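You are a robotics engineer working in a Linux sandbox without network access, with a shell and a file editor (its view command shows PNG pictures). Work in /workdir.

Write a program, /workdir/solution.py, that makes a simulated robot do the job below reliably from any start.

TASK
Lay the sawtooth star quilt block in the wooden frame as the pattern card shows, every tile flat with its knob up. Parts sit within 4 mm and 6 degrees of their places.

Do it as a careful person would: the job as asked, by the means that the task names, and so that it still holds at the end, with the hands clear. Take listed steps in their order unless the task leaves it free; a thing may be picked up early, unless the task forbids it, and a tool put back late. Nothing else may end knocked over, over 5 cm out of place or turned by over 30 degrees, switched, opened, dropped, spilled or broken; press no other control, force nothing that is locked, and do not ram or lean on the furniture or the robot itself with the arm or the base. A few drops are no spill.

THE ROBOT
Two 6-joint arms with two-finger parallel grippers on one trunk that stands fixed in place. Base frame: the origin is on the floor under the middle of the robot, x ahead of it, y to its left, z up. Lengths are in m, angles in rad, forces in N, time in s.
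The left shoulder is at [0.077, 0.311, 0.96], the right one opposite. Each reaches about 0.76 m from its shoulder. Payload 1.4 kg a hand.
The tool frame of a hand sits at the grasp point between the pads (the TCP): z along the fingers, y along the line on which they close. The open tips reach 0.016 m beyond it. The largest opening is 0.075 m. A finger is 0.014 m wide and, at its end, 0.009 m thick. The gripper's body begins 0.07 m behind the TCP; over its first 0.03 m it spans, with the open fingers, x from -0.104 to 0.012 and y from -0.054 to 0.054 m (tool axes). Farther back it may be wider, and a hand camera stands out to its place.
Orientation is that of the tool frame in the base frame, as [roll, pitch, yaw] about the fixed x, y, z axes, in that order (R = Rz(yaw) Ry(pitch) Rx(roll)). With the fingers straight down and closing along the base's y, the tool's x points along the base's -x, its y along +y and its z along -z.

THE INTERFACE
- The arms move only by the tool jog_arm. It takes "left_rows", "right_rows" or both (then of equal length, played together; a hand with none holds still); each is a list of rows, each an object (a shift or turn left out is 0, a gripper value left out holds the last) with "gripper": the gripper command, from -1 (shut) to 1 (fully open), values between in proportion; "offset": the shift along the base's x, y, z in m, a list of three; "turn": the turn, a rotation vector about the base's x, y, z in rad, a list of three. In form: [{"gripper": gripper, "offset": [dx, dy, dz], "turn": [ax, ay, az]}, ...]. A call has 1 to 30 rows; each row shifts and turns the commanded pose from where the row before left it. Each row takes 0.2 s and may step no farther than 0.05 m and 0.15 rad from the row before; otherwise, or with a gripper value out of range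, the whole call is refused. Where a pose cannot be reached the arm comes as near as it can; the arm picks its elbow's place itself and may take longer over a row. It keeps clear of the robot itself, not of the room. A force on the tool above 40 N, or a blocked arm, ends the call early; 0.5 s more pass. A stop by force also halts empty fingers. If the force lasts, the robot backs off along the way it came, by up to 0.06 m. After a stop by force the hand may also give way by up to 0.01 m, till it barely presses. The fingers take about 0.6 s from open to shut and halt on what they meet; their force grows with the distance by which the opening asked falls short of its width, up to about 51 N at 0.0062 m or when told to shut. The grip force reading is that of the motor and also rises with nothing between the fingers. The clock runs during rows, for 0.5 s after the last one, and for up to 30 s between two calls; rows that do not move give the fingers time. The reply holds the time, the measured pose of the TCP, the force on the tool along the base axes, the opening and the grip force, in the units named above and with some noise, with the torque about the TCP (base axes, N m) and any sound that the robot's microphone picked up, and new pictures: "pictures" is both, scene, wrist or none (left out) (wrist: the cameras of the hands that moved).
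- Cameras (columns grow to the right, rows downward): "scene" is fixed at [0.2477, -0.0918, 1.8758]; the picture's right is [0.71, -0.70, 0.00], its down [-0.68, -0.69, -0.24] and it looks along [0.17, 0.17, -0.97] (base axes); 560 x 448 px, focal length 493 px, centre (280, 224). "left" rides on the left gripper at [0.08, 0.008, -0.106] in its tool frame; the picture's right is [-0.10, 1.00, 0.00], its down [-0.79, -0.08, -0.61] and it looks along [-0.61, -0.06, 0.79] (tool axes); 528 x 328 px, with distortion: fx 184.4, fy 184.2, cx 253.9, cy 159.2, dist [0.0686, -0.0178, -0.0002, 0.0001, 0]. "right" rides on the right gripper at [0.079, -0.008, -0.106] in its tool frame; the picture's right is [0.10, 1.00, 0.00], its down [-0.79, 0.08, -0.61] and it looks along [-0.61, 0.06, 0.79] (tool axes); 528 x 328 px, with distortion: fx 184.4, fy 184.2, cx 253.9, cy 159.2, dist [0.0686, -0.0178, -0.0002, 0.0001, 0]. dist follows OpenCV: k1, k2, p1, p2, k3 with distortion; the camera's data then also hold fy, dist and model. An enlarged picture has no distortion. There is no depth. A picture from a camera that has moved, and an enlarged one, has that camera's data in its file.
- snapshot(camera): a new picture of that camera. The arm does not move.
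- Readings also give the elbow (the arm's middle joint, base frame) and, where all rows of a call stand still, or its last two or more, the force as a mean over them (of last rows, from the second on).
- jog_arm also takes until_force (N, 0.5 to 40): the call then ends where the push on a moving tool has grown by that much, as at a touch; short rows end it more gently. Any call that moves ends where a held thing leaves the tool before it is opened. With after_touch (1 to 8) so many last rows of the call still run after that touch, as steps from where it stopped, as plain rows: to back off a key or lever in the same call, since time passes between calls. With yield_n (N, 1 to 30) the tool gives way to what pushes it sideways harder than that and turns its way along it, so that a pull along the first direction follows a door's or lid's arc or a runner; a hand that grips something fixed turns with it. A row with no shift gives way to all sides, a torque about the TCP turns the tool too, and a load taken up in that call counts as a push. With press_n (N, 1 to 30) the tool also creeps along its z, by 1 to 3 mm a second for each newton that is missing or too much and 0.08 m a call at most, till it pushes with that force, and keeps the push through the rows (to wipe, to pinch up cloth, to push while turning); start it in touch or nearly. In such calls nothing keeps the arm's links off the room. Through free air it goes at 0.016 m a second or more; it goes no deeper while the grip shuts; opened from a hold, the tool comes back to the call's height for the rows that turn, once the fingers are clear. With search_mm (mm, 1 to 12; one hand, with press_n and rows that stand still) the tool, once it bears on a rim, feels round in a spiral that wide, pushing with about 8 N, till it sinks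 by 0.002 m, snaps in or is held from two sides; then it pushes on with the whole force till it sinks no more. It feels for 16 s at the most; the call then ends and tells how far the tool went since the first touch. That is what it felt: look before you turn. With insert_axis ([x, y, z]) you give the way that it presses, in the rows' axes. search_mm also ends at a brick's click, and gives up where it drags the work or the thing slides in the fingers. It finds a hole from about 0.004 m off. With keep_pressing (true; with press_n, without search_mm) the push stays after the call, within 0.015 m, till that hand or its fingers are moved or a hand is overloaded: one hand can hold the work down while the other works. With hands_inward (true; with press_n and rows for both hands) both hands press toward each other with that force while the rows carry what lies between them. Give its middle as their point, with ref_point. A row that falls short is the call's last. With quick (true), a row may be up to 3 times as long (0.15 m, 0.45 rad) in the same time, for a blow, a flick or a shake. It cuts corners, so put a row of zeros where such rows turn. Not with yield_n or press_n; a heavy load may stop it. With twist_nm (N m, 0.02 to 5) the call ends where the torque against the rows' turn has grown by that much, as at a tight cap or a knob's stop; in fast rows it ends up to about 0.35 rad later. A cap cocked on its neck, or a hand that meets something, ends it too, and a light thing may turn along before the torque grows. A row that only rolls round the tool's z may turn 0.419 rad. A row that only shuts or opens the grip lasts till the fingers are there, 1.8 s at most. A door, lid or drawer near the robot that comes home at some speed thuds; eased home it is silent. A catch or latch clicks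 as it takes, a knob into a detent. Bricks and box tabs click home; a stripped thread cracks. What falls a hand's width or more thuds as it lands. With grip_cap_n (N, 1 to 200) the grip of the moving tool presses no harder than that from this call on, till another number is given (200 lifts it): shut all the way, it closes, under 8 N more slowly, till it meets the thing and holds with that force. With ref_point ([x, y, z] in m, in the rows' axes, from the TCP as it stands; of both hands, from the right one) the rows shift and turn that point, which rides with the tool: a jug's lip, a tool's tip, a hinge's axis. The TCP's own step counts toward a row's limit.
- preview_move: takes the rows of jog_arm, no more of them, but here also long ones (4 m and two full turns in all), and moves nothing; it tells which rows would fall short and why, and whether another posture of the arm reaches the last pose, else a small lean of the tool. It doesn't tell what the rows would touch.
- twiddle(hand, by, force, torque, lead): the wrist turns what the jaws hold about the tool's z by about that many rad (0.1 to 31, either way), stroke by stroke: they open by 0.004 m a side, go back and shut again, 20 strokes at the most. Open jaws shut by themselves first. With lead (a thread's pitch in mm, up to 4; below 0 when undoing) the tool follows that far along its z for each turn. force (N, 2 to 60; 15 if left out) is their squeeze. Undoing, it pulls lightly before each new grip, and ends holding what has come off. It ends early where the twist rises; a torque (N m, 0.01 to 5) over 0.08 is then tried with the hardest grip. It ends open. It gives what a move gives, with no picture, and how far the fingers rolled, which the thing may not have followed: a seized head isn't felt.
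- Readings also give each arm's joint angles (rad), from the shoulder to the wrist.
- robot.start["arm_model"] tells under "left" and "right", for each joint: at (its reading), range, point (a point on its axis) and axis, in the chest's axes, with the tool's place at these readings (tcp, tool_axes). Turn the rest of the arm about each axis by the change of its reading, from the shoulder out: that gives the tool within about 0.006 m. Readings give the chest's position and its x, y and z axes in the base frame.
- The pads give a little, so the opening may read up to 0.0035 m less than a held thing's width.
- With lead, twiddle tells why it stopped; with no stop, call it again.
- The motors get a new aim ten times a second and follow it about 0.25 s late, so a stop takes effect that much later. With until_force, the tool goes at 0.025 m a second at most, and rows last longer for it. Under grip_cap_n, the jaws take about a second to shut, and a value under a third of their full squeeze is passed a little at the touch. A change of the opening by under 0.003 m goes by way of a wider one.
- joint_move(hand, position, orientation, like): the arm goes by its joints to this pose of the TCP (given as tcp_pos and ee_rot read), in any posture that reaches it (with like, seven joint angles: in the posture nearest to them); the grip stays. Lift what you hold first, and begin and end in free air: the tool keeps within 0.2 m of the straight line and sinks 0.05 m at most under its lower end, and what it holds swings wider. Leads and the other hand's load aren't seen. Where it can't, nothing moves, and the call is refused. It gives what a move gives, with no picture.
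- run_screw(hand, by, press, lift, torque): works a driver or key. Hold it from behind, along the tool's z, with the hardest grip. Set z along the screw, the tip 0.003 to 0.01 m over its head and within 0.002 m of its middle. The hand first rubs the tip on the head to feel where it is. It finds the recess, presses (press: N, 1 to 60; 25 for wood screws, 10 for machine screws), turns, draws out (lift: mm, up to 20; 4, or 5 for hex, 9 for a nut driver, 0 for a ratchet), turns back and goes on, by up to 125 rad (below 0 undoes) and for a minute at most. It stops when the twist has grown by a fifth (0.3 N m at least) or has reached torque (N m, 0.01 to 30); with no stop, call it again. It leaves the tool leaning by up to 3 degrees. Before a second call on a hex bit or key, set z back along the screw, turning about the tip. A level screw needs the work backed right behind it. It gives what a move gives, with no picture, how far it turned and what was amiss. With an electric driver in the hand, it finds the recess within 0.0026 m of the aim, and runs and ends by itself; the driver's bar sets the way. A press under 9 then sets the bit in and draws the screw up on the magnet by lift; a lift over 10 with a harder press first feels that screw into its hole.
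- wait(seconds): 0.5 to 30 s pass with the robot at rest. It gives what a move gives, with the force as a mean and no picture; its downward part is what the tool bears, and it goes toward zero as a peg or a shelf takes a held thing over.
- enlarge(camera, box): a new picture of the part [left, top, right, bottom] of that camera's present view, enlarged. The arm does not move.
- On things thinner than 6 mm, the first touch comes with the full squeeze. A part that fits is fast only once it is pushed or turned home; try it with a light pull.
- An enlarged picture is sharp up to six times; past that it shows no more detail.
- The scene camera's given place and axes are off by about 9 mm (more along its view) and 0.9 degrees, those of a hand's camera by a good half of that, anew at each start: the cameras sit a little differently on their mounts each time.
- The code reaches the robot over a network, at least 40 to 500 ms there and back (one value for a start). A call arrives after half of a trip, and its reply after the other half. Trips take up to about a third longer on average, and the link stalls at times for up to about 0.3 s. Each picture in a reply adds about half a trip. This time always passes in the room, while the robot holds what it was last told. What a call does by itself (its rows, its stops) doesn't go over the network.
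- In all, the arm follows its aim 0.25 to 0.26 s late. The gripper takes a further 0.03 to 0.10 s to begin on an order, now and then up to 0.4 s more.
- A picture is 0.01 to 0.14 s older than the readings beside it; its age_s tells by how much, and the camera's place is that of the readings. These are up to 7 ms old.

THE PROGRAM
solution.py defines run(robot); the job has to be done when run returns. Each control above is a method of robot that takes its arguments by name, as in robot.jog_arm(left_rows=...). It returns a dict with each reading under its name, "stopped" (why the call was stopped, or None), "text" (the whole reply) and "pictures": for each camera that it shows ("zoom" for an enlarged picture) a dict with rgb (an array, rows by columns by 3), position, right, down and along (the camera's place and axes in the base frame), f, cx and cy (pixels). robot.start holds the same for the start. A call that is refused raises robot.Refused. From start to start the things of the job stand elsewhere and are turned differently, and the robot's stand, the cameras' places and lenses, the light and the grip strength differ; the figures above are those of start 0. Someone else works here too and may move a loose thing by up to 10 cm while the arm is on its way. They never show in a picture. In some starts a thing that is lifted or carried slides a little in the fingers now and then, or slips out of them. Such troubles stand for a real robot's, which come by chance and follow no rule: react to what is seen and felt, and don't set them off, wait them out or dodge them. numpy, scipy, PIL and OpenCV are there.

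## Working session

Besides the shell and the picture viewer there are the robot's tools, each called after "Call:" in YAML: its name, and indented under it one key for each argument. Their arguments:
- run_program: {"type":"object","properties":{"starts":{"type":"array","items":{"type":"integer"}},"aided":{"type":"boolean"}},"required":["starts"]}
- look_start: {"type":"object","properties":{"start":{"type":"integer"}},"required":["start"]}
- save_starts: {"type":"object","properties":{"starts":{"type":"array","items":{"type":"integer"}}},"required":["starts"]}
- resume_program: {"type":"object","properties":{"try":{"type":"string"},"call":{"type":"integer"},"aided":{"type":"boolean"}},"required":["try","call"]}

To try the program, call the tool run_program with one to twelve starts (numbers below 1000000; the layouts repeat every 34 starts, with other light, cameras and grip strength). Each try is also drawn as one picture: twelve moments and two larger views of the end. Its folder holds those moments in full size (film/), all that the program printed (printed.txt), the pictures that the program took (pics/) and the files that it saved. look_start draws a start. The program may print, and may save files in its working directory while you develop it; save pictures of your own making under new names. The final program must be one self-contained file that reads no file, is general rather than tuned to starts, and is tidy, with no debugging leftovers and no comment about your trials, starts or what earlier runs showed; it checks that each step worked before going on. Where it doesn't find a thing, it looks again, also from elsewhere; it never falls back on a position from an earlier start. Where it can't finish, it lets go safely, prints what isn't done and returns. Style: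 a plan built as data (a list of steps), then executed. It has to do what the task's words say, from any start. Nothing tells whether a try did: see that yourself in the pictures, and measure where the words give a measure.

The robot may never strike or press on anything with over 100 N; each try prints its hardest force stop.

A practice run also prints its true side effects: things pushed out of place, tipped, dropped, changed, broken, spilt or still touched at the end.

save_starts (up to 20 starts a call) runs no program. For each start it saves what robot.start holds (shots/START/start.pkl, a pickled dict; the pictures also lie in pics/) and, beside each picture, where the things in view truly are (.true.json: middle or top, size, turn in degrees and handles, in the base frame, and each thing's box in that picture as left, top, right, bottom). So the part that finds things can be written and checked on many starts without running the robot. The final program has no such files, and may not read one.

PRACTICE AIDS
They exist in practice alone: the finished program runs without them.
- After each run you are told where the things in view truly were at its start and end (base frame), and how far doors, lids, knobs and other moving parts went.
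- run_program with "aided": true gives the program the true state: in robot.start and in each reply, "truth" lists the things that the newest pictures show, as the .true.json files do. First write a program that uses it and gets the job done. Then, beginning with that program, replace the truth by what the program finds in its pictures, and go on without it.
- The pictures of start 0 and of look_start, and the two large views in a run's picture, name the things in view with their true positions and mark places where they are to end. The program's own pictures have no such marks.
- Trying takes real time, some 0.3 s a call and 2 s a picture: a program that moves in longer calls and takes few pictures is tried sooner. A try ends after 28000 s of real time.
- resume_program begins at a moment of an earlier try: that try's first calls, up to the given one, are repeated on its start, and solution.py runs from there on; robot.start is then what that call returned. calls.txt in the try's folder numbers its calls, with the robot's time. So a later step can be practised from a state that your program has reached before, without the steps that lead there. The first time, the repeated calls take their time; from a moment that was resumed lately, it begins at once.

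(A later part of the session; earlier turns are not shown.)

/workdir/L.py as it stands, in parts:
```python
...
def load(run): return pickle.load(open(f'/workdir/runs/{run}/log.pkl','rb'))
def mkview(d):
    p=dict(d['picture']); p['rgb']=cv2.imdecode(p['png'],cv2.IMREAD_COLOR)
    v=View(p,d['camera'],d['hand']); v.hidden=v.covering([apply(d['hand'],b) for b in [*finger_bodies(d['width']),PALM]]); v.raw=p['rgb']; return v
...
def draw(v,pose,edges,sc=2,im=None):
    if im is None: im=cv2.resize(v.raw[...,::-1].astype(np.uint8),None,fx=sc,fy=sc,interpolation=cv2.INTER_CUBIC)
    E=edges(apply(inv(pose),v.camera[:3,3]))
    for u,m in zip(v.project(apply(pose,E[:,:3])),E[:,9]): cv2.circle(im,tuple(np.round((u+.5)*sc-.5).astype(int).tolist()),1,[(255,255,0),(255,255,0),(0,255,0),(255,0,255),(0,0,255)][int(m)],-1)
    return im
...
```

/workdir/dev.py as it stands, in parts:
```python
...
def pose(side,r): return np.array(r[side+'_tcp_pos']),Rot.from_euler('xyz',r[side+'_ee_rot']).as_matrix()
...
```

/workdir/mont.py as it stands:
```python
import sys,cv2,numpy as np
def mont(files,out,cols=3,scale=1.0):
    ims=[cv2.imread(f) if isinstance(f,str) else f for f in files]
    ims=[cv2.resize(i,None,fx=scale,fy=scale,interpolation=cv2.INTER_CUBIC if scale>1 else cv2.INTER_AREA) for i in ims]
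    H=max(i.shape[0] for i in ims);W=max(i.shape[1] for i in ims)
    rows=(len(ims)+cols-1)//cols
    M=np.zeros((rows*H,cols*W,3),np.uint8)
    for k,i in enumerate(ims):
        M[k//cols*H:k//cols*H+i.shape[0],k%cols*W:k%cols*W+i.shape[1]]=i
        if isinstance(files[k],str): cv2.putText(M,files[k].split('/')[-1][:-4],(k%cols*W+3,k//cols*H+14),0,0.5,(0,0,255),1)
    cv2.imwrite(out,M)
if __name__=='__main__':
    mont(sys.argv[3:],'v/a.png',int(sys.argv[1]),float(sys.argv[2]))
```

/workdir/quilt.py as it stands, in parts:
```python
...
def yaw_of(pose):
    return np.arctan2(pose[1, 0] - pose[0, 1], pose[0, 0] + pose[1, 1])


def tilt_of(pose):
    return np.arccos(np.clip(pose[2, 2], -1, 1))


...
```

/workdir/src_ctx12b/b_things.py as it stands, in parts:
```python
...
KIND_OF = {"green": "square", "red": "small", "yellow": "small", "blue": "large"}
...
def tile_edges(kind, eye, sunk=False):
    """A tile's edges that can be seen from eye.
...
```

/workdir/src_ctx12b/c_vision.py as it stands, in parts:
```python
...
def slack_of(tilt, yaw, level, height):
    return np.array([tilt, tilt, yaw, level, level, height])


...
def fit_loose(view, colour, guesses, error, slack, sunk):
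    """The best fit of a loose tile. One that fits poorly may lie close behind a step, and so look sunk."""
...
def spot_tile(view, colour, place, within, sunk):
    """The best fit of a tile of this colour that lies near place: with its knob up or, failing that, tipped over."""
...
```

```bash
cd /workdir && cat src/f_job.py
```

```text
# ---------------------------------------------------------------- the job

CARRY_HEIGHT = 0.052        # over the board
LINE_UP_HEIGHT = 0.005      # of a tile over the frame's rim
MOVES_PER_SLOT, MOVES_TO_GATHER = 18, 50
DODGES = 0.0007 * np.array([[0, 0, 0], [1, 1, 0], [-1, -1, 0], [1, -1, 0]])    # for a tile that does not go in
# Places to look at: in the base frame for the frame; from the frame for the card and the tiles.
FRAME_LOOKOUTS = [(0.42, -0.03), (0.45, -0.2), (0.45, 0.15), (0.55, 0.0), (0.3, 0.0)]
CARD_LOOKOUTS = [(0.3, 0), (0.3, 0.15), (0.3, -0.15), (0.2, 0), (0.4, 0), (0.25, 0.35), (0.25, -0.35)]
TILE_LOOKOUTS = [(-0.08, 0.3), (0.17, 0.32), (0.2, 0.0), (-0.12, 0.0), (-0.08, -0.3), (0.17, -0.32)]
MORE_LOOKOUTS = [(x, y) for y in (-0.5, -0.18, 0.18, 0.5) for x in (-0.15, 0.05, 0.27)]


@contextmanager
def starting_afresh():
    """Report a trouble; the loop round this then goes on from whatever state things are in."""
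    try:
        yield
    except Trouble as trouble:
        print(f"Trying again: {trouble}.")
        dbg("TROUBLE", trouble)  #D


class Job:
    def __init__(self, robot):
        self.link, self.calibration = Link(robot), Calibration()
        self.arms = [Arm(self.link, side, self.calibration) for side in ROOTS]
        self.slots = block_slots()
        self.tiles = []         # the loose tiles that are known
        self.ground = []        # places where tiles have lain, so the table is there
        self.card = None
        self.doubted = []       # the slots whose tiles may have been pushed
        self.spoiled = []       # the arms and poses with which something has failed
        self.working = None     # the arm that is out over the table
        import debug; debug.CLOCK[0] = lambda: self.link.readings["time_s"]  #D

    # ------------------------------------------------------------ getting about

    @property
    def frame(self):
        return self.calibration.frame()

    def laid(self):
        return [slot for slot in self.slots if slot.laid is not None]

    def in_frame(self, pose):
        return abs(apply(inv(self.frame), pose[:3, 3])[:2]).max() < FRAME_OUTER

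    def inside(self):
        """The loose tiles in the frame, the highest first."""
        return sorted((tile for tile in self.tiles if self.in_frame(tile.pose)), key=lambda tile: -tile.pose[2, 3])

    def on_plate(self, pose):
        return apart(pose, self.frame) < 0.03 and tilt_of(pose) < 0.13

    def room(self, without=None):
        return self.room_with([tile for tile in self.tiles if tile is not without], self.spoiled)

    def room_with(self, tiles, spoiled=()):
        """The room as it would be with just these loose tiles."""
        poses = [tile.pose for tile in tiles] + [self.frame @ slot.laid for slot in self.laid()]
        return Room(self.frame, self.card, poses, spoiled)

    def go(self, arm, hand, width=None):
        """Travel to a pose, once the other arm is out of the way."""
        if self.working not in (arm, None):
            self.park(self.working)
        self.working = arm
        arm.travel(hand, self.frame[2, 3] + CARRY_HEIGHT, width)

    def park(self, arm):
        rest = forward(arm.side, [0.7 * OUTWARD[arm.side], 0.1, 1.75, 1.29, 0, 0])
        arm.travel(rest, self.frame[2, 3] + 2 * CARRY_HEIGHT)
        self.working = None if self.working is arm else self.working

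    def look_over(self, place, standoff, arms=None, swing=0.0):
        """Point the camera of the better placed arm at a place, turned by swing from straight on."""
        back = make_pose(shift=(0, 0, -standoff))
        hands = np.array([hand_pose(place, heading, lean) @ back for heading in HEADINGS
                          for lean in np.radians([0, 10, 20, 30, 40, 50])])
        options = []
        for arm in arms or self.arms:
            rolls = self.calibration.joints(arm.side, hands)[:, 5]
            costs = self.room().cost(arm, hands) + (rolls - swing) ** 2 + 0.3 * (arm is not self.working)
            options.append((costs.min(), arm, hands[costs.argmin()]))
        cost, arm, hand = min(options, key=lambda option: option[0])
        if not np.isfinite(cost):
            return self.look_over(place, standoff + 0.06, arms, swing) if standoff < 0.5 else None
        self.go(arm, hand, None if arm.tile else WIDEST)
        return arm

    # ------------------------------------------------------------ finding things

    def knobs(self, frame, but=None):
        return [apply(frame @ slot.laid, knob_body()) for slot in self.laid() if slot is not but]

    def sight_frame(self, arm, view, error, search=False):
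        """The frame's pose as this picture shows it, or None. The calibration and the view learn from it."""
        guess = spot_frame(view, self.frame[2, 3]) if search else self.frame
        loose = self.tiles + ([Tile(arm.tile.colour, view.hand @ arm.grip)] if arm.tile else [])
        bodies = [body for tile in loose if self.in_frame(tile.pose) for body in tile.bodies()]
        fit = fit_frame(view, guess, error, bodies + self.knobs(guess))
        spread = np.sqrt(np.diag(inv(fit.information)))
        dbg("frame", fit.support, fit.samples, 1000 * difference(fit.pose, self.frame), "sd", 1000 * spread)  #D
        if fit.support < 0.6 or fit.samples < 100 or tilt_of(fit.pose) > 0.15 or spread[3:].max() > 0.004:
            return None
        quarters = round((yaw_of(self.frame) - yaw_of(fit.pose)) / (np.pi / 2))
        fit.pose = fit.pose @ flat_pose((0, 0, 0), quarters * np.pi / 2)
        self.calibration.learn(arm.side, arm.joints, view, fit)
        change = arm.hand @ inv(view.hand)
        view.hand, view.camera = arm.hand, change @ view.camera
        return change @ fit.pose

    def sight_over_frame(self, arm):
        """A picture from close over the frame, and the frame's pose in it."""
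        expected = inv(arm.hand) @ self.frame
        view = arm.look((0.008, 0, 0.026), 320)
        frame = self.sight_frame(arm, view, 0.007)
        if frame is None:
            view = arm.look()
            frame = self.sight_frame(arm, view, 0.025)
        if frame is None:
            self.find_frame([arm])
        if frame is None or apart(frame, arm.hand @ expected) > 0.015:
            raise Trouble("the frame is not where it was")
        return view, frame

    def find_frame(self, arms=None):
        """Look for the frame where it was last seen, then all over the table."""
        for place in [self.frame[:2, 3], *FRAME_LOOKOUTS]:
            arm = self.look_over((*place, self.frame[2, 3]), 0.22, arms)
            if arm and self.sight_frame(arm, arm.look(), 0.02, search=True) is not None:
                return
        raise Trouble("the frame was not found")

    def calibrate(self, arm):
        """Learn where an arm's camera sits and how its readings err."""
        for place in FRAME_LOOKOUTS:
            if self.look_over((*place, self.frame[2, 3]), 0.22, [arm]) and arm.find_fingers():
                break
        else:
            raise Trouble(f"the {arm.side} camera does not make out its fingers")
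        if self.sight_frame(arm, arm.look(), 0.02, search=True) is None:
            self.find_frame([arm])
        for standoff, swing in ((0.12, 1.2), (0.12, -1.2), (0.1, 0)):
            self.look_over(self.frame[:3, 3], standoff, [arm], swing)
            view = arm.look_at(self.frame[:3, 3], 0.4)
            if self.sight_frame(arm, view, 0.02) is None:
                self.sight_frame(arm, arm.look(), 0.02, search=True)

    def read_card(self):
        for offset in CARD_LOOKOUTS:
            arm = self.look_over(self.frame[:3, 3] + (*offset, 0.08), 0.36)
            if not arm:
                continue
            wide = arm.look()
            for outline in many_coloured(wide)[:3]:
                ray = np.r_[(outline.mean(0) - wide.centre) / wide.f, 1]
                view = arm.look(apply(arm.mount, ray), 2.6 * np.ptp(outline, axis=0).max())
                for block in filter(None, (read_block(view, shape, self.slots) for shape in many_coloured(view))):
                    self.card, colours = block
                    for slot, colour in zip(self.slots, colours):
                        slot.colour = colour
                    dbg("card", self.card[:3, 3], self.card[:3, 2], view.camera[:3, 3], [c[0] for c in colours])  #D
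                    return
        raise Trouble("the pattern card could not be read")

    def missing(self, colour):
        """How many tiles of a colour are neither laid nor known to lie about."""
        wanted = sum(slot.colour == colour and slot.laid is None for slot in self.slots)
        return wanted - sum(tile.colour == colour for tile in self.tiles)

    def unknown_patches(self, view, colour):
        """Places with a patch of a colour that no known thing accounts for."""
        known = [tile.pose for tile in self.tiles if tile.colour == colour]
        known += [self.frame @ slot.laid for slot in self.laid() if slot.colour == colour]
        outline = OUTLINES[KIND_OF[colour]]
        bodies = [apply(pose, prism(outline * 1.35, -0.003, TILE_THICK + 0.003)) for pose in known]
        if colour == "yellow":
            sunflower = prism(ring(12)[:, :2] * (PLATE_HALF + 0.003), FRAME_TOP, FRAME_TOP + 0.001)
            bodies.append(apply(self.frame, sunflower))
        places = colour_patches(view, colour, self.frame[2, 3] + 0.005, view.covering(bodies))
        return [place for place in places
                if place[0] > 0.1 and reach_to(place) < 0.8 and not self.printed(view, place)]

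    def printed(self, view, place):
        """Whether what a picture shows at a place on the table is in truth the block on the card."""
        eye, spot = view.eye(self.card), apply(inv(self.card), place)
        crossing = eye + (spot - eye) * eye[2] / max(eye[2] - spot[2], 0.01)
        return spot[2] < -0.02 and abs(crossing[:2]).max() < 0.65 * CARD_BLOCK

    def sunk(self, pose):
        """Whether a loose tile may lie down between the frame's rim and its plate."""
        return self.in_frame(pose) and apart(pose, self.frame) > PLATE_HALF

    def note_tile(self, view, colour, place):
        """Add the tile that a picture shows near place to the known ones."""
        fit = spot_tile(view, colour, place - UP * 0.005, 0.03, self.sunk(flat_pose(place)))
        height = fit.pose[2, 3] - self.frame[2, 3]
        dbg("spot", colour, fit.support, fit.samples, fit.pose[:3, 3] * 1000, np.degrees(tilt_of(fit.pose)), np.degrees(yaw_of(fit.pose)))  #D
        if fit.support < 0.45 or fit.samples < 45 or not -0.035 < height < 0.05:
            return
        if any(slot.colour == colour and apart(self.frame @ slot.laid, fit.pose) < 0.012 for slot in self.laid()):
            return
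        self.tiles = [tile for tile in self.tiles if tile.colour != colour or apart(tile.pose, fit.pose) > 0.02]
        self.tiles.append(Tile(colour, fit.pose))
        self.ground.append(fit.pose[:2, 3])

    def scan(self, arm):
        """Look closely at whatever the arm's camera shows that may be an unknown tile."""
        wide, tried = arm.look(), []
        while True:
            places = [(colour, place) for colour in KIND_OF if self.missing(colour) > 0
                      for place in self.unknown_patches(wide, colour)
                      if norm(wide.local(place)) < 0.55 and all(norm(place - other) > 0.015 for other in tried)]
            if not places:
                return
            place = min((place for _, place in places), key=lambda place: norm(wide.local(place)))
            view = arm.look_at(place, 0.26)
            tried.append(place)
            for colour, other in places:
                if other is place or view.sees(view.project(other + ring(6) * 0.035)[None]).all():
                    tried.append(other)
                    self.note_tile(view, colour, other)

    def survey(self, lookouts=TILE_LOOKOUTS):
        """Look over the table till all tiles are known."""
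        for offset in lookouts:
            if all(self.missing(colour) <= 0 for colour in KIND_OF):
                return
            arm = self.look_over(self.frame[:3, 3] + (*offset, 0), 0.22)
            if arm:
                self.scan(arm)
        dbg("missing", [self.missing(colour) for colour in KIND_OF])  #D

    def search_near(self, place):
        """Find a tile again that is no longer where it was. On the sunflower, a yellow one makes no patch."""
        self.survey([place[:2] - self.frame[:2, 3]])
        arm = self.missing("yellow") > 0 and self.look_over(self.frame[:3, 3], 0.12)
        if arm:
            plate = apply(self.frame, UP * (FRAME_TOP + 0.005))
            self.note_tile(arm.look_at(plate, 0.2), "yellow", plate)
        self.survey()

    def sight_tile(self, arm, tile, error):
        """Measure a loose tile anew; one that is gone is searched for.

        On the plate, whose height the same picture tells, the measure is exact."""
        view, frame = None, None
        if self.on_plate(tile.pose):
            view, frame = self.sight_over_frame(arm)
        view = view or arm.look_at(apply(tile.pose, UP * TILE_THICK), 0.17)
        near = [other for other in self.tiles if 0.025 < apart(other.pose, tile.pose) < 0.1]
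        view.hidden = view.covering([body for other in near for body in other.bodies()])
        sunk = self.sunk(tile.pose)
        fit = fit_loose(view, tile.colour, [tile.pose], min(error, 0.008), slack_of(0.15, 0.2, 0.01, 0.01), sunk)
        if fit.support < 0.64:
            other = spot_tile(view, tile.colour, tile.pose[:3, 3], 0.03 + error, sunk)
            fit = other if other.support > fit.support + 0.05 else fit
        dbg("tile", tile.colour, fit.support, fit.samples, 1000 * difference(fit.pose, tile.pose))  #D
        if fit.support < 0.4 or fit.samples < 35:
            self.spoiled.append((arm, arm.hand))
            self.tiles.remove(tile)
            self.search_near(tile.pose[:3, 3])
            raise Trouble(f"a {tile.colour} tile is not where it was")
        if frame is not None and self.on_plate(fit.pose):
            seat = inv(frame) @ fit.pose
            fit = fit_flat(view, tile.colour, frame @ flat_pose((*seat[:2, 3], FRAME_TOP), yaw_of(seat)), 0.003)
            dbg("plate", fit.support, fit.samples, 1000 * difference(inv(frame) @ fit.pose, seat))  #D
        tile.pose = min(Slot(tile.kind, fit.pose).turns(), key=lambda pose: norm(pose - tile.pose))

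    # ------------------------------------------------------------ taking and setting down

    def free_spots(self, tile):
        """Places to set a tile down, the plate first, each with a cost.

        That is least close to the frame and out of the way to the tiles that lie far out."""
        frame, radius = self.frame, norm(OUTLINES[tile.kind], axis=1).max()
        ground = cv2.convexHull(np.float32([*self.ground, *square_outline(FRAME_OUTER, frame[:3, 3])]))
        taken = [underside(other.kind, other.pose) for other in self.tiles]
< truncated lines 281-449 >
...way)[:, variant, lean]
        press = 0.0 if way in SWEEPS else SHOVE_PRESS
        for hand in start, raised(touch, -press), raised(end, -press):
            arm.slide(hand)
            dbg("stroke off", 1000 * (inv(flat_pose((0, 0, 0), arm.joints[0]))[:3, :3] @ difference(arm.hand @ make_pose(shift=(0, 0, 0.016)), hand @ make_pose(shift=(0, 0, 0.016)))[3:]), arm.joints[2])  #D
        arm.slide(raised(arm.hand, HOVER))
        tile.pose = nudged(before, difference(end, touch) * [0, 0, 0, 0.7, 0.7, 0])
        self.sight_tile(arm, tile, 0.015)
        dbg("SHOVED r", way, 1000 * norm((before[:3, 3] - ROOTS[arm.side])[:2]), 1000 * norm((tile.pose[:3, 3] - ROOTS[arm.side])[:2]), 1000 * difference(tile.pose, before))  #D
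        stayed = apart(tile.pose, before) < 0.0045
        tile.caught = stayed and (way == DRAW or tile.caught)
        if stayed and way != DRAW:
            self.spoiled.append((arm, touch))
        return True

    def best_shove(self, tile):
        """The shove that a tile needs before it can be grasped well, whatever else lies about; or None."""
        room = self.room_with([])
        cost = room.grasp_cost(self.arms, tile.pose)
        if (cost > EASY and not tile.caught and reach_to(tile.pose[:3, 3]) > FAR
                and room.best_shover(self.arms, tile, DRAW)[0] < HARDEST):
            return DRAW
        if cost > HARDEST:
            return min(room.ways_aside(self.arms, tile.pose), key=lambda way: room.best_shover(self.arms, tile, way)[0])
        return None

    def in_the_way(self, tile, way):
        """The loose tiles that hinder a grasp or a shove of this one, the worst first."""
        def cost(*tiles):
            room = self.room_with(tiles)
            return room.grasp_cost(self.arms, tile.pose) if way is None else room.best_shover(self.arms, tile, way)[0]

        near = [other for other in self.tiles if other is not tile and apart(other.pose, tile.pose) < 0.25]
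        if cost(*near) < min(cost() + 1.4, HARDEST) or cost(*near) < EASY + 1:
            return []
        free, costs = cost(), {other: cost(other) for other in near}
        return sorted((other for other in near if costs[other] > free + 0.5), key=costs.get, reverse=True)

    # ------------------------------------------------------------ laying a tile in the frame

    def gaps(self, kind, pose):
        """The gaps that a tile at this pose in the frame leaves to what is about it."""
        outline = underside(kind, pose)[:, :2]
        others = [underside(slot.kind, slot.laid)[:, :2] for slot in self.laid() if apart(slot.laid, pose) < 0.075]
        to_rim = FRAME_INNER - (outline @ ring(4)[:, :2].T).max(0)
        return np.r_[to_rim, [gap(outline, other) for other in [square_outline(PLATE_HALF), *others]]]

    def roomiest(self, kind, pose):
        """The pose near this one that leaves the widest gaps."""
        def tightness(shift):
            gaps = self.gaps(kind, make_pose(shift=(*shift / 1000, 0)) @ pose)
            return np.log(np.exp(-gaps / 0.0005).sum()) + 0.15 * shift @ shift

        shift = minimize(tightness, np.zeros(2), method="Powell", options={"xtol": 0.02, "ftol": 0.001}).x
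        return make_pose(shift=(*shift / 1000, 0)) @ pose

    def line_up(self, arm, entry, dodge):
        """Bring the held tile to where the shoulder's arc leads it through entry, a pose in the frame's axes.

        Gives its height over entry."""
        kind = arm.tile.kind
        for _ in range(9):
            view, frame = self.sight_over_frame(arm)
            arm.check_grip(view)
            frame = frame @ make_pose(shift=dodge)
            goal, held = frame @ entry, arm.hand @ arm.grip
            arc = arm.jacobian(arm.grip)[:, SHOULDER]
            arc /= arc[5]
            height = held[2, 3] - goal[2, 3]
            arriving = nudged(held, -arc * height)
            off, ready = difference(goal, arriving), nudged(goal, arc * LINE_UP_HEIGHT)
            room = self.gaps(kind, inv(frame) @ arriving).min()
            lowest = underside(kind, inv(frame) @ held)[:, 2].min() - FRAME_TOP
            dbg("insert", "h", 1000 * height, 1000 * lowest, "off", 1000 * off, "room", 1000 * room)  #D
            if (height < 0.008 and norm(off[:2]) < 0.045 and norm(off[3:5]) < 0.0015
                    and room > self.gaps(kind, entry).min() - 0.00055):
                return height
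            if lowest < 0.0015:
                arm.heave(LINE_UP_HEIGHT - lowest)
            elif norm(off[3:5]) > 0.02 or norm(off[:3]) > 0.15:
                self.go(arm, raised(ready, 0.02) @ inv(arm.grip))
            elif height > 0.016 or norm(off[:2]) > 0.045 or abs(off[2]) > 0.06:
                arm.slide(raised(ready, 0.003) @ inv(arm.grip))
                continue
            along_arc = np.eye(3) - np.outer(arc[3:] - UP, UP)
            weights = block_diag(np.diag([1 / 0.022, 1 / 0.022, 1 / 0.011]), along_arc / [[0.0004], [0.0004], [0.002]])
            arm.trim(arm.grip, ready, weights)
        raise Trouble(f"the {arm.tile.colour} tile cannot be lined up")

    def sink(self, arm, height):
        """Lower the held tile, this high over the rim, into the frame. Gives the frame's pose once it is in."""
        for depth in (0.005, 0.008):
            arm.heave(-height - depth)
            frame = self.sight_over_frame(arm)[1]
            arm.check_grip()
            heights = underside(arm.tile.kind, inv(frame) @ arm.hand @ arm.grip)[:, 2] - FRAME_TOP
            dbg("sunk", 1000 * heights)  #D
            if heights.max() < -0.0012:
                return frame
            height = heights.mean()
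        arm.heave(LINE_UP_HEIGHT - height)
        return None

    def insert(self, arm, slot, goal):
        """Lay the held tile in its slot; goal is its pose there, in the frame's axes."""
        entry = raised(self.roomiest(slot.kind, goal), FRAME_TOP - FLOOR_TOP)
        dbg("entry", 1000 * difference(entry, goal)[3:5], 1000 * self.gaps(slot.kind, entry).min())  #D
        self.go(arm, self.frame @ raised(entry, 0.024) @ inv(arm.grip))
        for dodge in DODGES:
            frame = self.sink(arm, self.line_up(arm, entry, dodge))
            if frame is not None:
                break
            self.doubt(slot)
        else:
            self.spoiled.append((arm, arm.hand))
            raise Trouble(f"the {slot.colour} tile does not go in")
        snug = make_pose(shift=slot.snug + UP * 0.003) @ (goal if slot.snug.any() else self.roomiest(slot.kind, goal))
        tolerances = np.array([0.05, 0.05, 0.03, 0.0008, 0.0008, 0.002])
        arm.trim(arm.grip, frame @ snug, np.diag(1 / tolerances), 2, free=False)
        dbg("release", 1000 * difference(inv(frame) @ arm.hand @ arm.grip, goal))  #D
        slot.laid = make_pose(shift=slot.snug / 2) @ goal
        self.doubted.insert(0, slot)
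        self.back_off(arm)
        if self.lies_right(slot, *self.sight_over_frame(arm)):
            self.doubted.remove(slot)

    # ------------------------------------------------------------ checking laid tiles

    def doubt(self, slot):
        """Note that the tiles about a slot have to be looked at again."""
        self.doubted += [other for other in self.laid()
                         if apart(other.pose, slot.pose) < 0.07 and other not in self.doubted]

    def lies_right(self, slot, view, frame):
        """Whether a picture shows a slot's tile flat in its place; if so, its pose is noted."""
        hidden = view.covering(self.knobs(frame, slot))
        fit = fit_tile(view, slot.colour, frame @ slot.laid, 0.004, slack_of(0.1, 0.1, 0.004, 0.004), hidden, True)
        pose = inv(frame) @ fit.pose
        dbg("judge", slot.colour, fit.support, fit.samples, 1000 * slot.error(pose))  #D
        if fit.support < 0.45 or fit.samples < 40 or tilt_of(pose) > 0.08 or pose[2, 3] > FLOOR_TOP + 0.0045:
            return False
        flat = flat_pose((*pose[:2, 3], FLOOR_TOP), yaw_of(pose))
        fit = fit_flat(view, slot.colour, frame @ flat, 0.002, hidden, True)
        error = slot.error(inv(frame) @ fit.pose)
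        dbg("laid", fit.support, 1000 * error[2:5])  #D
        if fit.support < 0.4 or abs(error[2]) > 0.08 or norm(error[3:5]) > 0.0034:
            return False
        slot.laid = inv(frame) @ fit.pose
        return True

    def inspect(self):
        """Look at the doubted tiles, if need be from several sides; one that lies wrong counts as loose again."""
        sights = []
        while self.doubted:
            slot = self.doubted[0]
            right = any(self.lies_right(slot, *sight) for sight in sights[-2:])
            for standoff, swing in ((0.07, 0), (0.055, 0.8), (0.055, -0.8)):
                arm = not right and self.look_over(apply(self.frame, slot.pose[:3, 3]), standoff, swing=swing)
                if arm:
                    sights.append(self.sight_over_frame(arm))
                    right = self.lies_right(slot, *sights[-1])
            self.doubted.remove(slot)
            if not right:
                self.tiles.append(Tile(slot.colour, self.frame @ slot.laid))
                slot.laid = None
                self.doubt(slot)
                raise Trouble(f"a {slot.colour} tile does not lie right")

    # ------------------------------------------------------------ the steps of the plan

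    def next_tiles(self, colour):
        """The tiles to choose from for a slot of this colour; what lies loose in the frame goes first."""
        inside = sorted(self.inside(), key=lambda tile: tile.colour == colour and self.on_plate(tile.pose))
        if not inside and not any(tile.colour == colour for tile in self.tiles):
            self.survey(TILE_LOOKOUTS + MORE_LOOKOUTS)
        return inside[:1] or [tile for tile in self.tiles if tile.colour == colour]

    def best_arm(self, tile, routes):
        """The least cost of a tile's whole way, and the arm that then takes it first."""
        return min(((self.way_cost(arm, tile, routes, tile.pose @ GRASPS).min() + 0.3 * (arm is not self.working), arm)
                    for arm in self.arms), key=lambda option: option[0])

    def move(self, tile, slot, depth=2):
        """Take a tile one stage on: knob up, within reach, out of the way, onto the plate, or into the slot.

        What lies in its way is moved first, to this depth. Tells whether a hand could get at any."""
        if tipped(tile.pose) and self.set_upright(tile):
            return True
        way = None if self.in_frame(tile.pose) else self.best_shove(tile)
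        if depth and any(self.move(other, slot, depth - 1) for other in self.in_the_way(tile, way)):
            return True
        if way is not None and self.shove(tile, way):
            return True
        routes = self.routes(tile, slot)
        cost, arm = self.best_arm(tile, routes)
        dbg("choose", slot and slot.colour, slot and slot.pose[:2, 3] * 1000, cost, arm.side, tile.colour, tile.pose[:3, 3] * 1000)  #D
        if not np.isfinite(cost):
            return not self.in_frame(tile.pose) and any(self.shove(tile, side) for side in SWEEPS)
        pose, direct = routes.destination(arm, self.pick(arm, tile, routes))
        pose = self.frame @ inv(routes.room.frame) @ pose if direct or self.on_plate(pose) else pose
        dbg("destination", direct, pose[:3, 3] * 1000, arm.joints_for(pose @ inv(arm.grip)))  #D
        if direct:
            self.insert(arm, slot, inv(self.frame) @ pose)
        else:
            self.set_down(arm, pose)
        return True

    def advance(self, tiles, slot=None):
        """Move the handiest of these tiles; failing that, look at each anew. Tells whether a hand could get at any."""
        if len(tiles) > 1:
            routes = self.routes(tiles[0], slot)
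            tiles = sorted(tiles, key=lambda tile: (self.best_arm(tile, routes)[0], reach_to(tile.pose[:3, 3])))
        if any(self.move(tile, slot) for tile in tiles):
            return True
        for tile in tiles:
            arm = self.look_over(tile.pose[:3, 3], 0.08)
            if arm:
                self.sight_tile(arm, tile, 0.015)
            if self.move(tile, slot):
                return True
        return False

    def gather(self):
        """Bring in the tiles that lie far out, before knobs in the frame stand in the hand's way."""
        for _ in range(MOVES_TO_GATHER):
            with starting_afresh():
                self.let_go()
                full = Room(self.frame, self.card, [self.frame @ slot.pose for slot in self.slots], [])
                remote = [tile for tile in self.tiles if self.best_shove(tile) is not None
                          or full.grasp_cost(self.arms, tile.pose) > EASY + 1]
                if not self.advance(self.inside()[:1] or remote):
                    return

    def lay(self, last):
        """Work till all slots up to this one are filled."""
        while True:
            slots = [slot for slot in self.slots[:self.slots.index(last) + 1]
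                     if (slot.laid is None or slot in self.doubted) and slot.moves < MOVES_PER_SLOT]
            if not slots:
                return
            if self.link.readings["time_s"] > TIME_LIMIT: return  #D
            slots[0].moves += 1
            with starting_afresh():
                self.let_go(slots[0])
                empty = [slot for slot in slots + self.slots if slot.laid is None]
                if not empty or self.doubted and not any(self.sunk(tile.pose) for tile in self.tiles):
                    self.inspect()
                elif not self.advance(self.next_tiles(empty[0].colour), empty[0]):
                    slots[0].moves += MOVES_PER_SLOT // 2
                    raise Trouble(f"no {empty[0].colour} tile was found that a hand can get at")

    def check_block(self):
        """Look over all laid tiles once more, and mend what is wrong."""
        self.doubted = self.laid()
        self.lay(self.slots[:LIMIT][-1])


def carry_out(step, *arguments):
    """Do a step of the plan, in up to three attempts. Tells whether it worked."""
    for _ in range(3):
        try:
            step(*arguments)
            return True
        except Trouble as trouble:
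            print(f"Trouble: {trouble}.")
            dbg("TROUBLE", trouble)  #D
        finally:  #D
            save()  #D
    return False


def run(robot):
    job = Job(robot)
    parking = [(job.park, arm) for arm in job.arms]
    plan = [*parking,
            *((job.calibrate, arm) for arm in job.arms),
            (job.read_card,),
            (job.survey,),
            (job.gather,),
            *((job.lay, slot) for slot in job.slots[:LIMIT]),
            (job.check_block,)]
    for step in plan:
        if not carry_out(*step):
            break
    for step in [(job.let_go,), *parking]:
        carry_out(*step)
    unsure = [f"{slot.colour or ''} {slot.kind}".strip() for slot in job.slots
              if slot.laid is None or slot in job.doubted]
    print(f"Not laid: {', '.join(unsure)}." if unsure else "The block is laid.")
```

```bash
cd /workdir && sed -n 276,452p src/f_job.py
```

```text
        That is least close to the frame and out of the way to the tiles that lie far out."""
        frame, radius = self.frame, norm(OUTLINES[tile.kind], axis=1).max()
        ground = cv2.convexHull(np.float32([*self.ground, *square_outline(FRAME_OUTER, frame[:3, 3])]))
        taken = [underside(other.kind, other.pose) for other in self.tiles]
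        taken.append(apply(frame, np.c_[square_outline(FRAME_OUTER), np.zeros(4)]))
        taken = [np.float32(outline[:, :2]) for outline in taken]
        far = [other.pose[:3, 3] for other in self.tiles if other is not tile and reach_to(other.pose[:3, 3]) > FAR]
        spots = [(apply(frame, UP * FRAME_TOP), 0.0)]
        for x, y in product(np.arange(-0.21, 0.22, 0.03), np.arange(-0.39, 0.4, 0.03)):
            place = frame[:3, 3] + (x, y, 0)
            if (cv2.pointPolygonTest(ground, place[:2], False) > 0
                    and all(cv2.pointPolygonTest(outline, place[:2], True) < -radius - 0.01 for outline in taken)):
                outlying = abs(x - 0.02) + radius > 0.155 or abs(y) + radius > 0.32
                spots.append((place, 4 * outlying + 2 * any(norm(place - other) < 0.2 for other in far)))
        return spots

    def routes(self, tile, slot):
        """The routes of a tile into this slot or, if it is not due there, later into its own next one."""
        own = [other for other in self.slots if other.colour == tile.colour]
        inside = self.inside()
        due = slot in own and inside in ([], [tile])
        slot = slot if slot in own else min(own, key=lambda other: other.laid is not None)
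        room = self.room(tile if tile in inside else None)
        return Routes(self.arms, room, slot, self.free_spots(tile), due, plate_free=not inside)

    def way_cost(self, arm, tile, routes, hands):
        """The cost of a tile's whole way if an arm takes it in each of these poses."""
        return self.room(tile).cost(arm, hands) + routes.onward(arm, self.on_plate(tile.pose))

    def hover(self, arm, tile, poses_now, costs_now, width):
        """Bring the hand over the cheapest of the poses that it may take at a tile. Gives that pose's index."""
        for attempt in range(4):
            hands = poses_now()
            costs = costs_now() + min(attempt, 1) * norm(hands[..., :3, :3] - arm.hand[:3, :3], axis=(-1, -2))
            if not np.isfinite(costs.min()):
                raise Trouble(f"the {arm.side} arm cannot get at the {tile.colour} tile")
            choice = np.unravel_index(costs.argmin(), costs.shape)
            off = difference(run_up(hands[choice]), arm.hand)
            if attempt and norm(off[:3]) < 0.3 and norm(off[3:5]) < 0.014:
                dbg("grasp", arm.side, costs.min(), np.degrees(np.pi - tilt_of(inv(tile.pose) @ hands[choice])), arm.joints_for(hands[choice]))  #D
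                return choice
            self.go(arm, run_up(hands[choice]), width)
            self.sight_tile(arm, tile, 0.015)
        self.spoiled.append((arm, hands[choice]))
        raise Trouble(f"the {arm.side} hand does not come over the {tile.colour} tile")

    def straddle(self, arm, tile, grasp):
        """Bring the open fingers about a tile; grasp is their pose in the tile's axes.

        The hand is trimmed into place; on a stretched arm it slides in anew till it is near enough."""
        stretched = arm.joints_for(tile.pose @ grasp)[ELBOW] < STRETCHED
        across, along, _ = grasp[:3, 1]
        axes = (tile.pose @ flat_pose((0, 0, 0), np.arctan2(-across, along)))[:3, :3].T
        tolerances = [0.06, 0.1, 0.1, 0.003, 0.006, 0.0028] if stretched else [0.025, 0.08, 0.08, 0.002, 0.004, 0.0016]
        weights = block_diag(axes, axes) / np.array(tolerances)[:, None]
        allowance = UP * (-0.001 if stretched else 0.003)
        arm.slide(make_pose(shift=allowance) @ tile.pose @ grasp)
        for rounds_left in (3, 2, 1, 0):
            self.sight_tile(arm, tile, 0.005)
            error = difference(tile.pose @ grasp @ PAD, arm.hand @ PAD)
            dbg("pick error", stretched, norm(weights @ error), 1000 * axes @ error[:3], 1000 * axes @ error[3:])  #D
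            if norm(error[3:]) > 0.025:
                raise Trouble(f"the {tile.colour} tile has moved")
            if norm(weights @ error) < 1.4 or not rounds_left:
                return
            if stretched:
                allowance = allowance + 0.5 * np.clip(error[3:], -0.005, 0.005)
                arm.slide(run_up(tile.pose @ grasp))
                arm.slide(make_pose(shift=allowance) @ tile.pose @ grasp)
            else:
                arm.trim(PAD, tile.pose @ grasp @ PAD, weights, 3)

    def take(self, arm, tile, grasps, cost_of):
        """Shut the fingers on a tile, in the cheapest of these grasps."""
        choice = self.hover(arm, tile, lambda: tile.pose @ grasps, lambda: cost_of(tile.pose @ grasps), OPENING)
        self.straddle(arm, tile, grasps[choice])
        grip = inv(arm.hand) @ tile.pose
        arm.set_width(0.0)
        dbg("width", arm.width)  #D
        if not arm.gripping:
            self.spoiled.append((arm, arm.hand))
            self.back_off(arm)
            raise Trouble(f"the fingers missed a {tile.colour} tile")
        self.tiles.remove(tile)
        arm.tile, arm.grip = tile, grip

    def pick(self, arm, tile, routes):
        """Take a tile by its knob. Tells whether its pose in the fingers is known exactly."""
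        self.take(arm, tile, GRASPS, lambda hands: self.way_cost(arm, tile, routes, hands))
        dbg("unsqueezed", 1000 * difference(arm.grip, squeezed(arm.grip)))  #D
        arm.grip = squeezed(arm.grip)
        exact = self.on_plate(tile.pose)
        if exact:
            fit = arm.sight_held(arm.look(apply(arm.grip, UP * TILE_THICK), 230))
            exact = fit.support > 0.4 and fit.samples > 35
            arm.grip = fit.pose if exact else arm.grip
        arm.slide(raised(arm.hand, HOVER))
        arm.check_grip()
        return exact

    def set_upright(self, tile):
        """Pinch a tile that has tipped over and put it down with its knob up. Tells whether an arm could."""
        grasps = pinches(tile.kind)
        costs = {arm: self.room(tile).cost(arm, tile.pose @ grasps).min() for arm in self.arms}
        arm = min(costs, key=costs.get)
        dbg("upright", tile.colour, 1000 * tile.pose[:3, 3], tile.pose[:3, 2], arm.side, costs[arm])  #D
        if not np.isfinite(costs[arm]):
            return False
        self.take(arm, tile, grasps, lambda hands: self.room(tile).cost(arm, hands))
        arm.slide(raised(arm.hand, HOVER))
        self.let_go()
        return True

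    def back_off(self, arm):
        """Open the fingers and lift them off the knob, or draw them out from under a pinched tile."""
        away = -arm.hand[:3, 2] if arm.pinching else UP
        arm.set_width(OPENING * (0.7 if arm.pinching else 1))
        arm.tile = arm.grip = None
        arm.slide(make_pose(shift=away * (HOVER + 0.005)) @ arm.hand)

    def resting_place(self, arm, slot):
        """Where a held tile that cannot go into a slot is best set down."""
        if not arm.pinching:
            return self.routes(arm.tile, slot).destination(arm, False)[0]
        spots = self.free_spots(arm.tile)[1:]
        poses = np.array([[flat_pose(place, yaw) for yaw in HEADINGS] for place, _ in spots])
        poses = poses @ aslant(arm.tile.kind, arm.grip)
        costs = self.room().cost(arm, poses @ inv(arm.grip)) + [[extra] for _, extra in spots]
        dbg("aslant", costs.min(), 1000 * poses.reshape(-1, 4, 4)[costs.argmin()][:3, 3])  #D
        if not np.isfinite(costs.min()):
            raise Trouble("there is nowhere to put the tile")
        return poses.reshape(-1, 4, 4)[costs.argmin()]

    def set_down(self, arm, pose):
        """Put the held tile on the plate or on a free spot."""
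        tile = arm.tile
        self.go(arm, raised(pose, 0.025) @ inv(arm.grip))
        arm.check_grip()
        if self.on_plate(pose):
            seat = inv(self.frame) @ pose
            pose = self.sight_over_frame(arm)[1] @ seat
        arm.slide(raised(pose, 0.003) @ inv(arm.grip))
        tolerances = np.array([0.1, 0.1, 0.2, 0.008, 0.008, 0.002])
        arm.trim(arm.grip, raised(pose, 0.0015), np.diag(1 / tolerances), 2, free=False)
        arm.check_grip()
        held = arm.hand @ arm.grip
        dbg("set down", 1000 * difference(held, pose))  #D
        tile.pose = flat_pose((*held[:2, 3], pose[2, 3]), yaw_of(held))
        self.tiles.append(tile)
        self.back_off(arm)
        self.sight_tile(arm, tile, 0.008)

    def let_go(self, slot=None):
        """Put down a tile that is still held; one that has left the fingers is searched for."""
        for arm in self.arms:
            if arm.tile and arm.gripping:
                arm.tile.pose = arm.hand @ arm.grip
                self.set_down(arm, self.resting_place(arm, slot))
            elif arm.tile:
                place = (arm.hand @ arm.grip)[:3, 3]
                self.back_off(arm)
                self.search_near(place)

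    def shove(self, tile, way):
        """Push a tile along the table. Tells whether an arm could."""
        cost, arm = self.room(tile).best_shover(self.arms, tile, way)
        dbg("shove", tile.colour, 1000 * tile.pose[:3, 3], {}, way, arm.side, cost)  #D
        if not np.isfinite(cost):
            return False
        variant, lean = self.hover(arm, tile, lambda: shoves(arm, tile, way)[0],
                                   lambda: self.room(tile).shove_cost(arm, tile, way), WIDEST * (way in DRAGS))
        before = tile.pose
        start, touch, end = shoves(arm, tile, way)[:, variant, lean]
        press = 0.0 if way in SWEEPS else SHOVE_PRESS
        for hand in start, raised(touch, -press), raised(end, -press):
            arm.slide(hand)
```

```bash
cd /workdir && cat L.py | head -40; OMP_NUM_THREADS=1 python3 L.py 035_start214 3 1 121 122 123 124 125 126
```

```text
"""log helpers"""
import pickle,glob,cv2,numpy as np
import quilt as Q
from quilt import *
from mont import mont
np.set_printoptions(precision=2,suppress=True,linewidth=200)
def load(run): return pickle.load(open(f'/workdir/runs/{run}/log.pkl','rb'))
def mkview(d):
    p=dict(d['picture']); p['rgb']=cv2.imdecode(p['png'],cv2.IMREAD_COLOR)
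    v=View(p,d['camera'],d['hand']); v.hidden=v.covering([apply(d['hand'],b) for b in [*finger_bodies(d['width']),PALM]]); v.raw=p['rgb']; return v
def img(d,label=None):
    im=cv2.imdecode(d['picture']['png'],cv2.IMREAD_COLOR)[...,::-1].copy()
    if label is not None: cv2.putText(im,str(label),(4,16),0,0.6,(0,0,255),2)
    return im
def show(log,idx,cols=3,scale=1.0,out='v/a.png'):
    mont([cv2.resize(img(log['views'][i],i),(528,328)) for i in idx],out,cols,scale)
def draw(v,pose,edges,sc=2,im=None):
    if im is None: im=cv2.resize(v.raw[...,::-1].astype(np.uint8),None,fx=sc,fy=sc,interpolation=cv2.INTER_CUBIC)
    E=edges(apply(inv(pose),v.camera[:3,3]))
    for u,m in zip(v.project(apply(pose,E[:,:3])),E[:,9]): cv2.circle(im,tuple(np.round((u+.5)*sc-.5).astype(int).tolist()),1,[(255,255,0),(255,255,0),(0,255,0),(255,0,255),(0,0,255)][int(m)],-1)
    return im
if __name__=='__main__':
    import sys
    show(load(sys.argv[1]),[int(a) for a in sys.argv[4:]],int(sys.argv[2]),float(sys.argv[3]))
```

View /workdir/v/a.png

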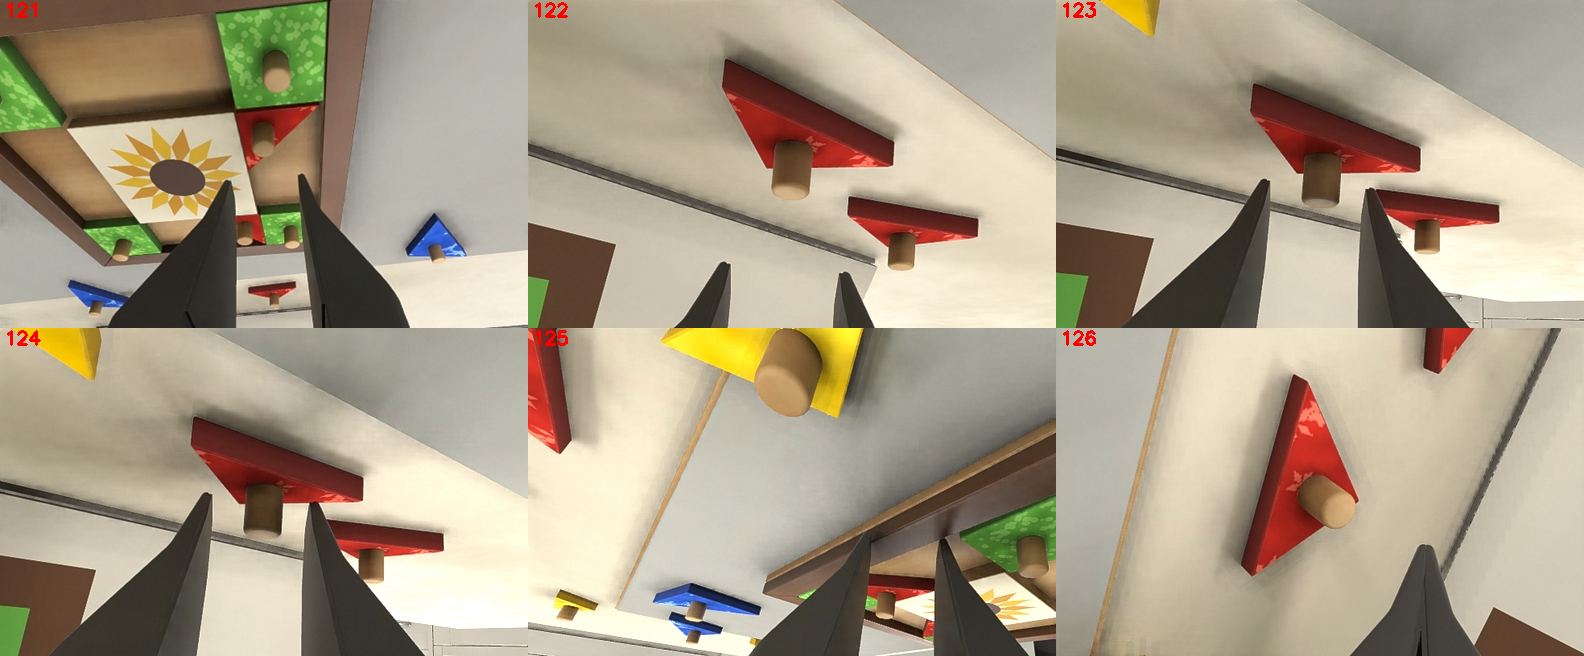

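```bash
cd /workdir && grep -n "def fit_loose" -A32 src/c_vision.py; grep -n "def spot_tile" -A32 src/c_vision.py; cat > t90.py <<'E'
from L import *
log=load('035_start214')
v=mkview(log['views'][123])
f=spot_tile(v,'red',np.array([0.649,-0.021,0.738]),0.03,False)
print(f.support,f.samples,f.pose[:3,3],np.degrees(yaw_of(f.pose)),np.degrees(tilt_of(f.pose)))
v2=mkview(log['views'][122])
g=spot_tile(v2,'red',np.array([0.649,-0.021,0.738]),0.03,False)
print(g.support,g.samples,g.pose[:3,3],np.degrees(yaw_of(g.pose)),np.degrees(tilt_of(g.pose)))
ims=[]
for i in (123,124):
    v=mkview(log['views'][i])
    a=fit_loose(v,'red',[g.pose],0.005,slack_of(0.15,0.2,0.01,0.01),False)
    b=spot_tile(v,'red',g.pose[:3,3],0.035,False)
    for f in a,b:
        print(i,f.support,f.samples,f.pose[:3,3]*1000,np.degrees(yaw_of(f.pose)),np.degrees(tilt_of(f.pose)))
        ims.append(draw(v,f.pose,lambda eye: tile_edges(KIND_OF['red'],eye),1))
mont(ims,'v/a.png',2,1.5)
E
grep -n "^def " src/b_things.py src/c_vision.py | cut -c1-140
```

```text
234:def fit_loose(view, colour, guesses, error, slack, sunk):
235-    """The best fit of a loose tile. One that fits poorly may lie close behind a step, and so look sunk."""
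236-    def best(top_only):
237-        fits = [fit_tile(view, colour, guess, error, slack, sunk=top_only) for guess in guesses]
238-        return max(fits, key=lambda fit: fit.support)
239-
240-    if tipped(guesses[0]):
241-        return best(False)
242-    fit = best(sunk)
243-    if sunk or fit.support > 0.7:
244-        return fit
245-    top = best(True)
246-    top.support -= 0.1
247-    return top if top.support > fit.support else fit
248-
249-
250-def spot_tile(view, colour, place, within, sunk):
251-    """The best fit of a tile of this colour that lies near place: with its knob up or, failing that, tipped over."""
252-    kind = KIND_OF[colour]
253-    depth, middle = view.local(place)[2], view.project(place)
254-    zoom = depth / view.f / 0.0016
255-    half, extra = 36, int(within / 0.0016)
256-    size = 2 * (half + extra) + 1
257-    pixels = (np.stack(np.meshgrid(*[np.arange(size)] * 2), -1) - half - extra) / zoom + middle
258-    patch = (2 * view.sample(view.measure(colour), pixels) - 1) * view.sees(pixels)
259-
260-    def best(poses):
261-        guesses = []
262-        for pose in poses:
263-            mask = tile_mask(view, tile_body(kind), pose, (2 * half + 1,) * 2, middle - half / zoom, zoom)
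264-            mask -= 0.5 * (cv2.dilate(abs(mask), np.ones((5, 5))) - abs(mask))
265-            _, score, _, corner = cv2.minMaxLoc(cv2.matchTemplate(patch, mask, cv2.TM_CCORR))
266-            shift = view.camera[:3, :2] @ (np.array(corner) - extra) * 0.0016
250:def spot_tile(view, colour, place, within, sunk):
251-    """The best fit of a tile of this colour that lies near place: with its knob up or, failing that, tipped over."""
252-    kind = KIND_OF[colour]
253-    depth, middle = view.local(place)[2], view.project(place)
254-    zoom = depth / view.f / 0.0016
255-    half, extra = 36, int(within / 0.0016)
256-    size = 2 * (half + extra) + 1
257-    pixels = (np.stack(np.meshgrid(*[np.arange(size)] * 2), -1) - half - extra) / zoom + middle
258-    patch = (2 * view.sample(view.measure(colour), pixels) - 1) * view.sees(pixels)
259-
260-    def best(poses):
261-        guesses = []
262-        for pose in poses:
263-            mask = tile_mask(view, tile_body(kind), pose, (2 * half + 1,) * 2, middle - half / zoom, zoom)
264-            mask -= 0.5 * (cv2.dilate(abs(mask), np.ones((5, 5))) - abs(mask))
265-            _, score, _, corner = cv2.minMaxLoc(cv2.matchTemplate(patch, mask, cv2.TM_CCORR))
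266-            shift = view.camera[:3, :2] @ (np.array(corner) - extra) * 0.0016
267-            guesses.append((score / norm(mask) * (0.95 if tilt_of(pose) > 0.1 else 1),
268-                            nudged(pose, np.r_[0, 0, 0, shift])))
269-        guesses.sort(key=lambda guess: -guess[0])
270-        fit = fit_loose(view, colour, [pose for _, pose in guesses[:10]], 0.006, slack_of(0.4, 0.5, 0.03, 0.025), sunk)
271-        fit.support -= 0.18 * tipped(fit.pose)
272-        return fit
273-
274-    turned = [flat_pose(place, yaw) for yaw in np.arange(6 if kind == "square" else 24) * np.pi / 12]
275-    tilted = [nudged(pose, np.r_[tilt, 0, 0, 0]) for tilt in ring(6) * 0.42 for pose in turned]
276-    upright = best(turned + [pose for pose in tilted if view.eye(pose)[2] > 2 * KNOB_TOP])
277-    if upright.support > 0.7:
278-        return upright
279-    fallen = best([pose @ rest for pose in turned for rest in tipped_poses(kind)])
280-    return fallen if fallen.support > upright.support else upright
281-
282-
src/b_things.py:53:def block_slots():
src/b_things.py:67:def square_outline(half, middle=(0, 0, 0)):
src/b_things.py:71:def underside(kind, pose):
src/b_things.py:76:def tipped(pose):
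src/b_things.py:81:def gap(outline, other):
src/b_things.py:91:def prism(outline, bottom, top):
src/b_things.py:95:def tile_body(kind):
src/b_things.py:99:def knob_body():
src/b_things.py:108:def edge(start, end, outward, number, mark):
src/b_things.py:115:def rounded(rows, first, second, eye, radius=ROUNDING):
src/b_things.py:125:def circle(radius, height, number, mark):
src/b_things.py:131:def frame_edges(eye):
src/b_things.py:152:def tile_sides(kind):
src/b_things.py:159:def tipped_poses(kind):
src/b_things.py:167:def tile_edges(kind, eye, sunk=False):
src/b_things.py:201:def knob_edges(eye):
src/b_things.py:213:def behind_knob(points, eye):
src/c_vision.py:3:def colour_measure(rgb, name):
src/c_vision.py:69:def fill(image, pixels, value, margin=0):
src/c_vision.py:77:def across_edges(view, pose, edges):
src/c_vision.py:86:def find_edges(view, pose, edges, reach, colour, hidden, fine):
src/c_vision.py:123:def fit_model(view, pose, edges_from, colour, reach, slack, hidden=None):
src/c_vision.py:150:def slack_of(tilt, yaw, level, height):
src/c_vision.py:154:def fit_from_afar(view, guess, edges_from, colour, error, slack, hidden):
src/c_vision.py:172:def fit_frame(view, guess, error, bodies=()):
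src/c_vision.py:178:def spot_frame(view, height):
src/c_vision.py:199:def tile_mask(view, body, pose, shape, origin=0, zoom=1):
src/c_vision.py:208:def fit_tile(view, colour, guess, error, slack, hidden=None, sunk=False):
src/c_vision.py:223:def fit_flat(view, colour, guess, error, hidden=None, sunk=False):
src/c_vision.py:234:def fit_loose(view, colour, guesses, error, slack, sunk):
src/c_vision.py:250:def spot_tile(view, colour, place, within, sunk):
src/c_vision.py:283:def colour_patches(view, colour, height, hidden):
src/c_vision.py:296:def many_coloured(view):
src/c_vision.py:308:def read_block(view, outline, slots):
```

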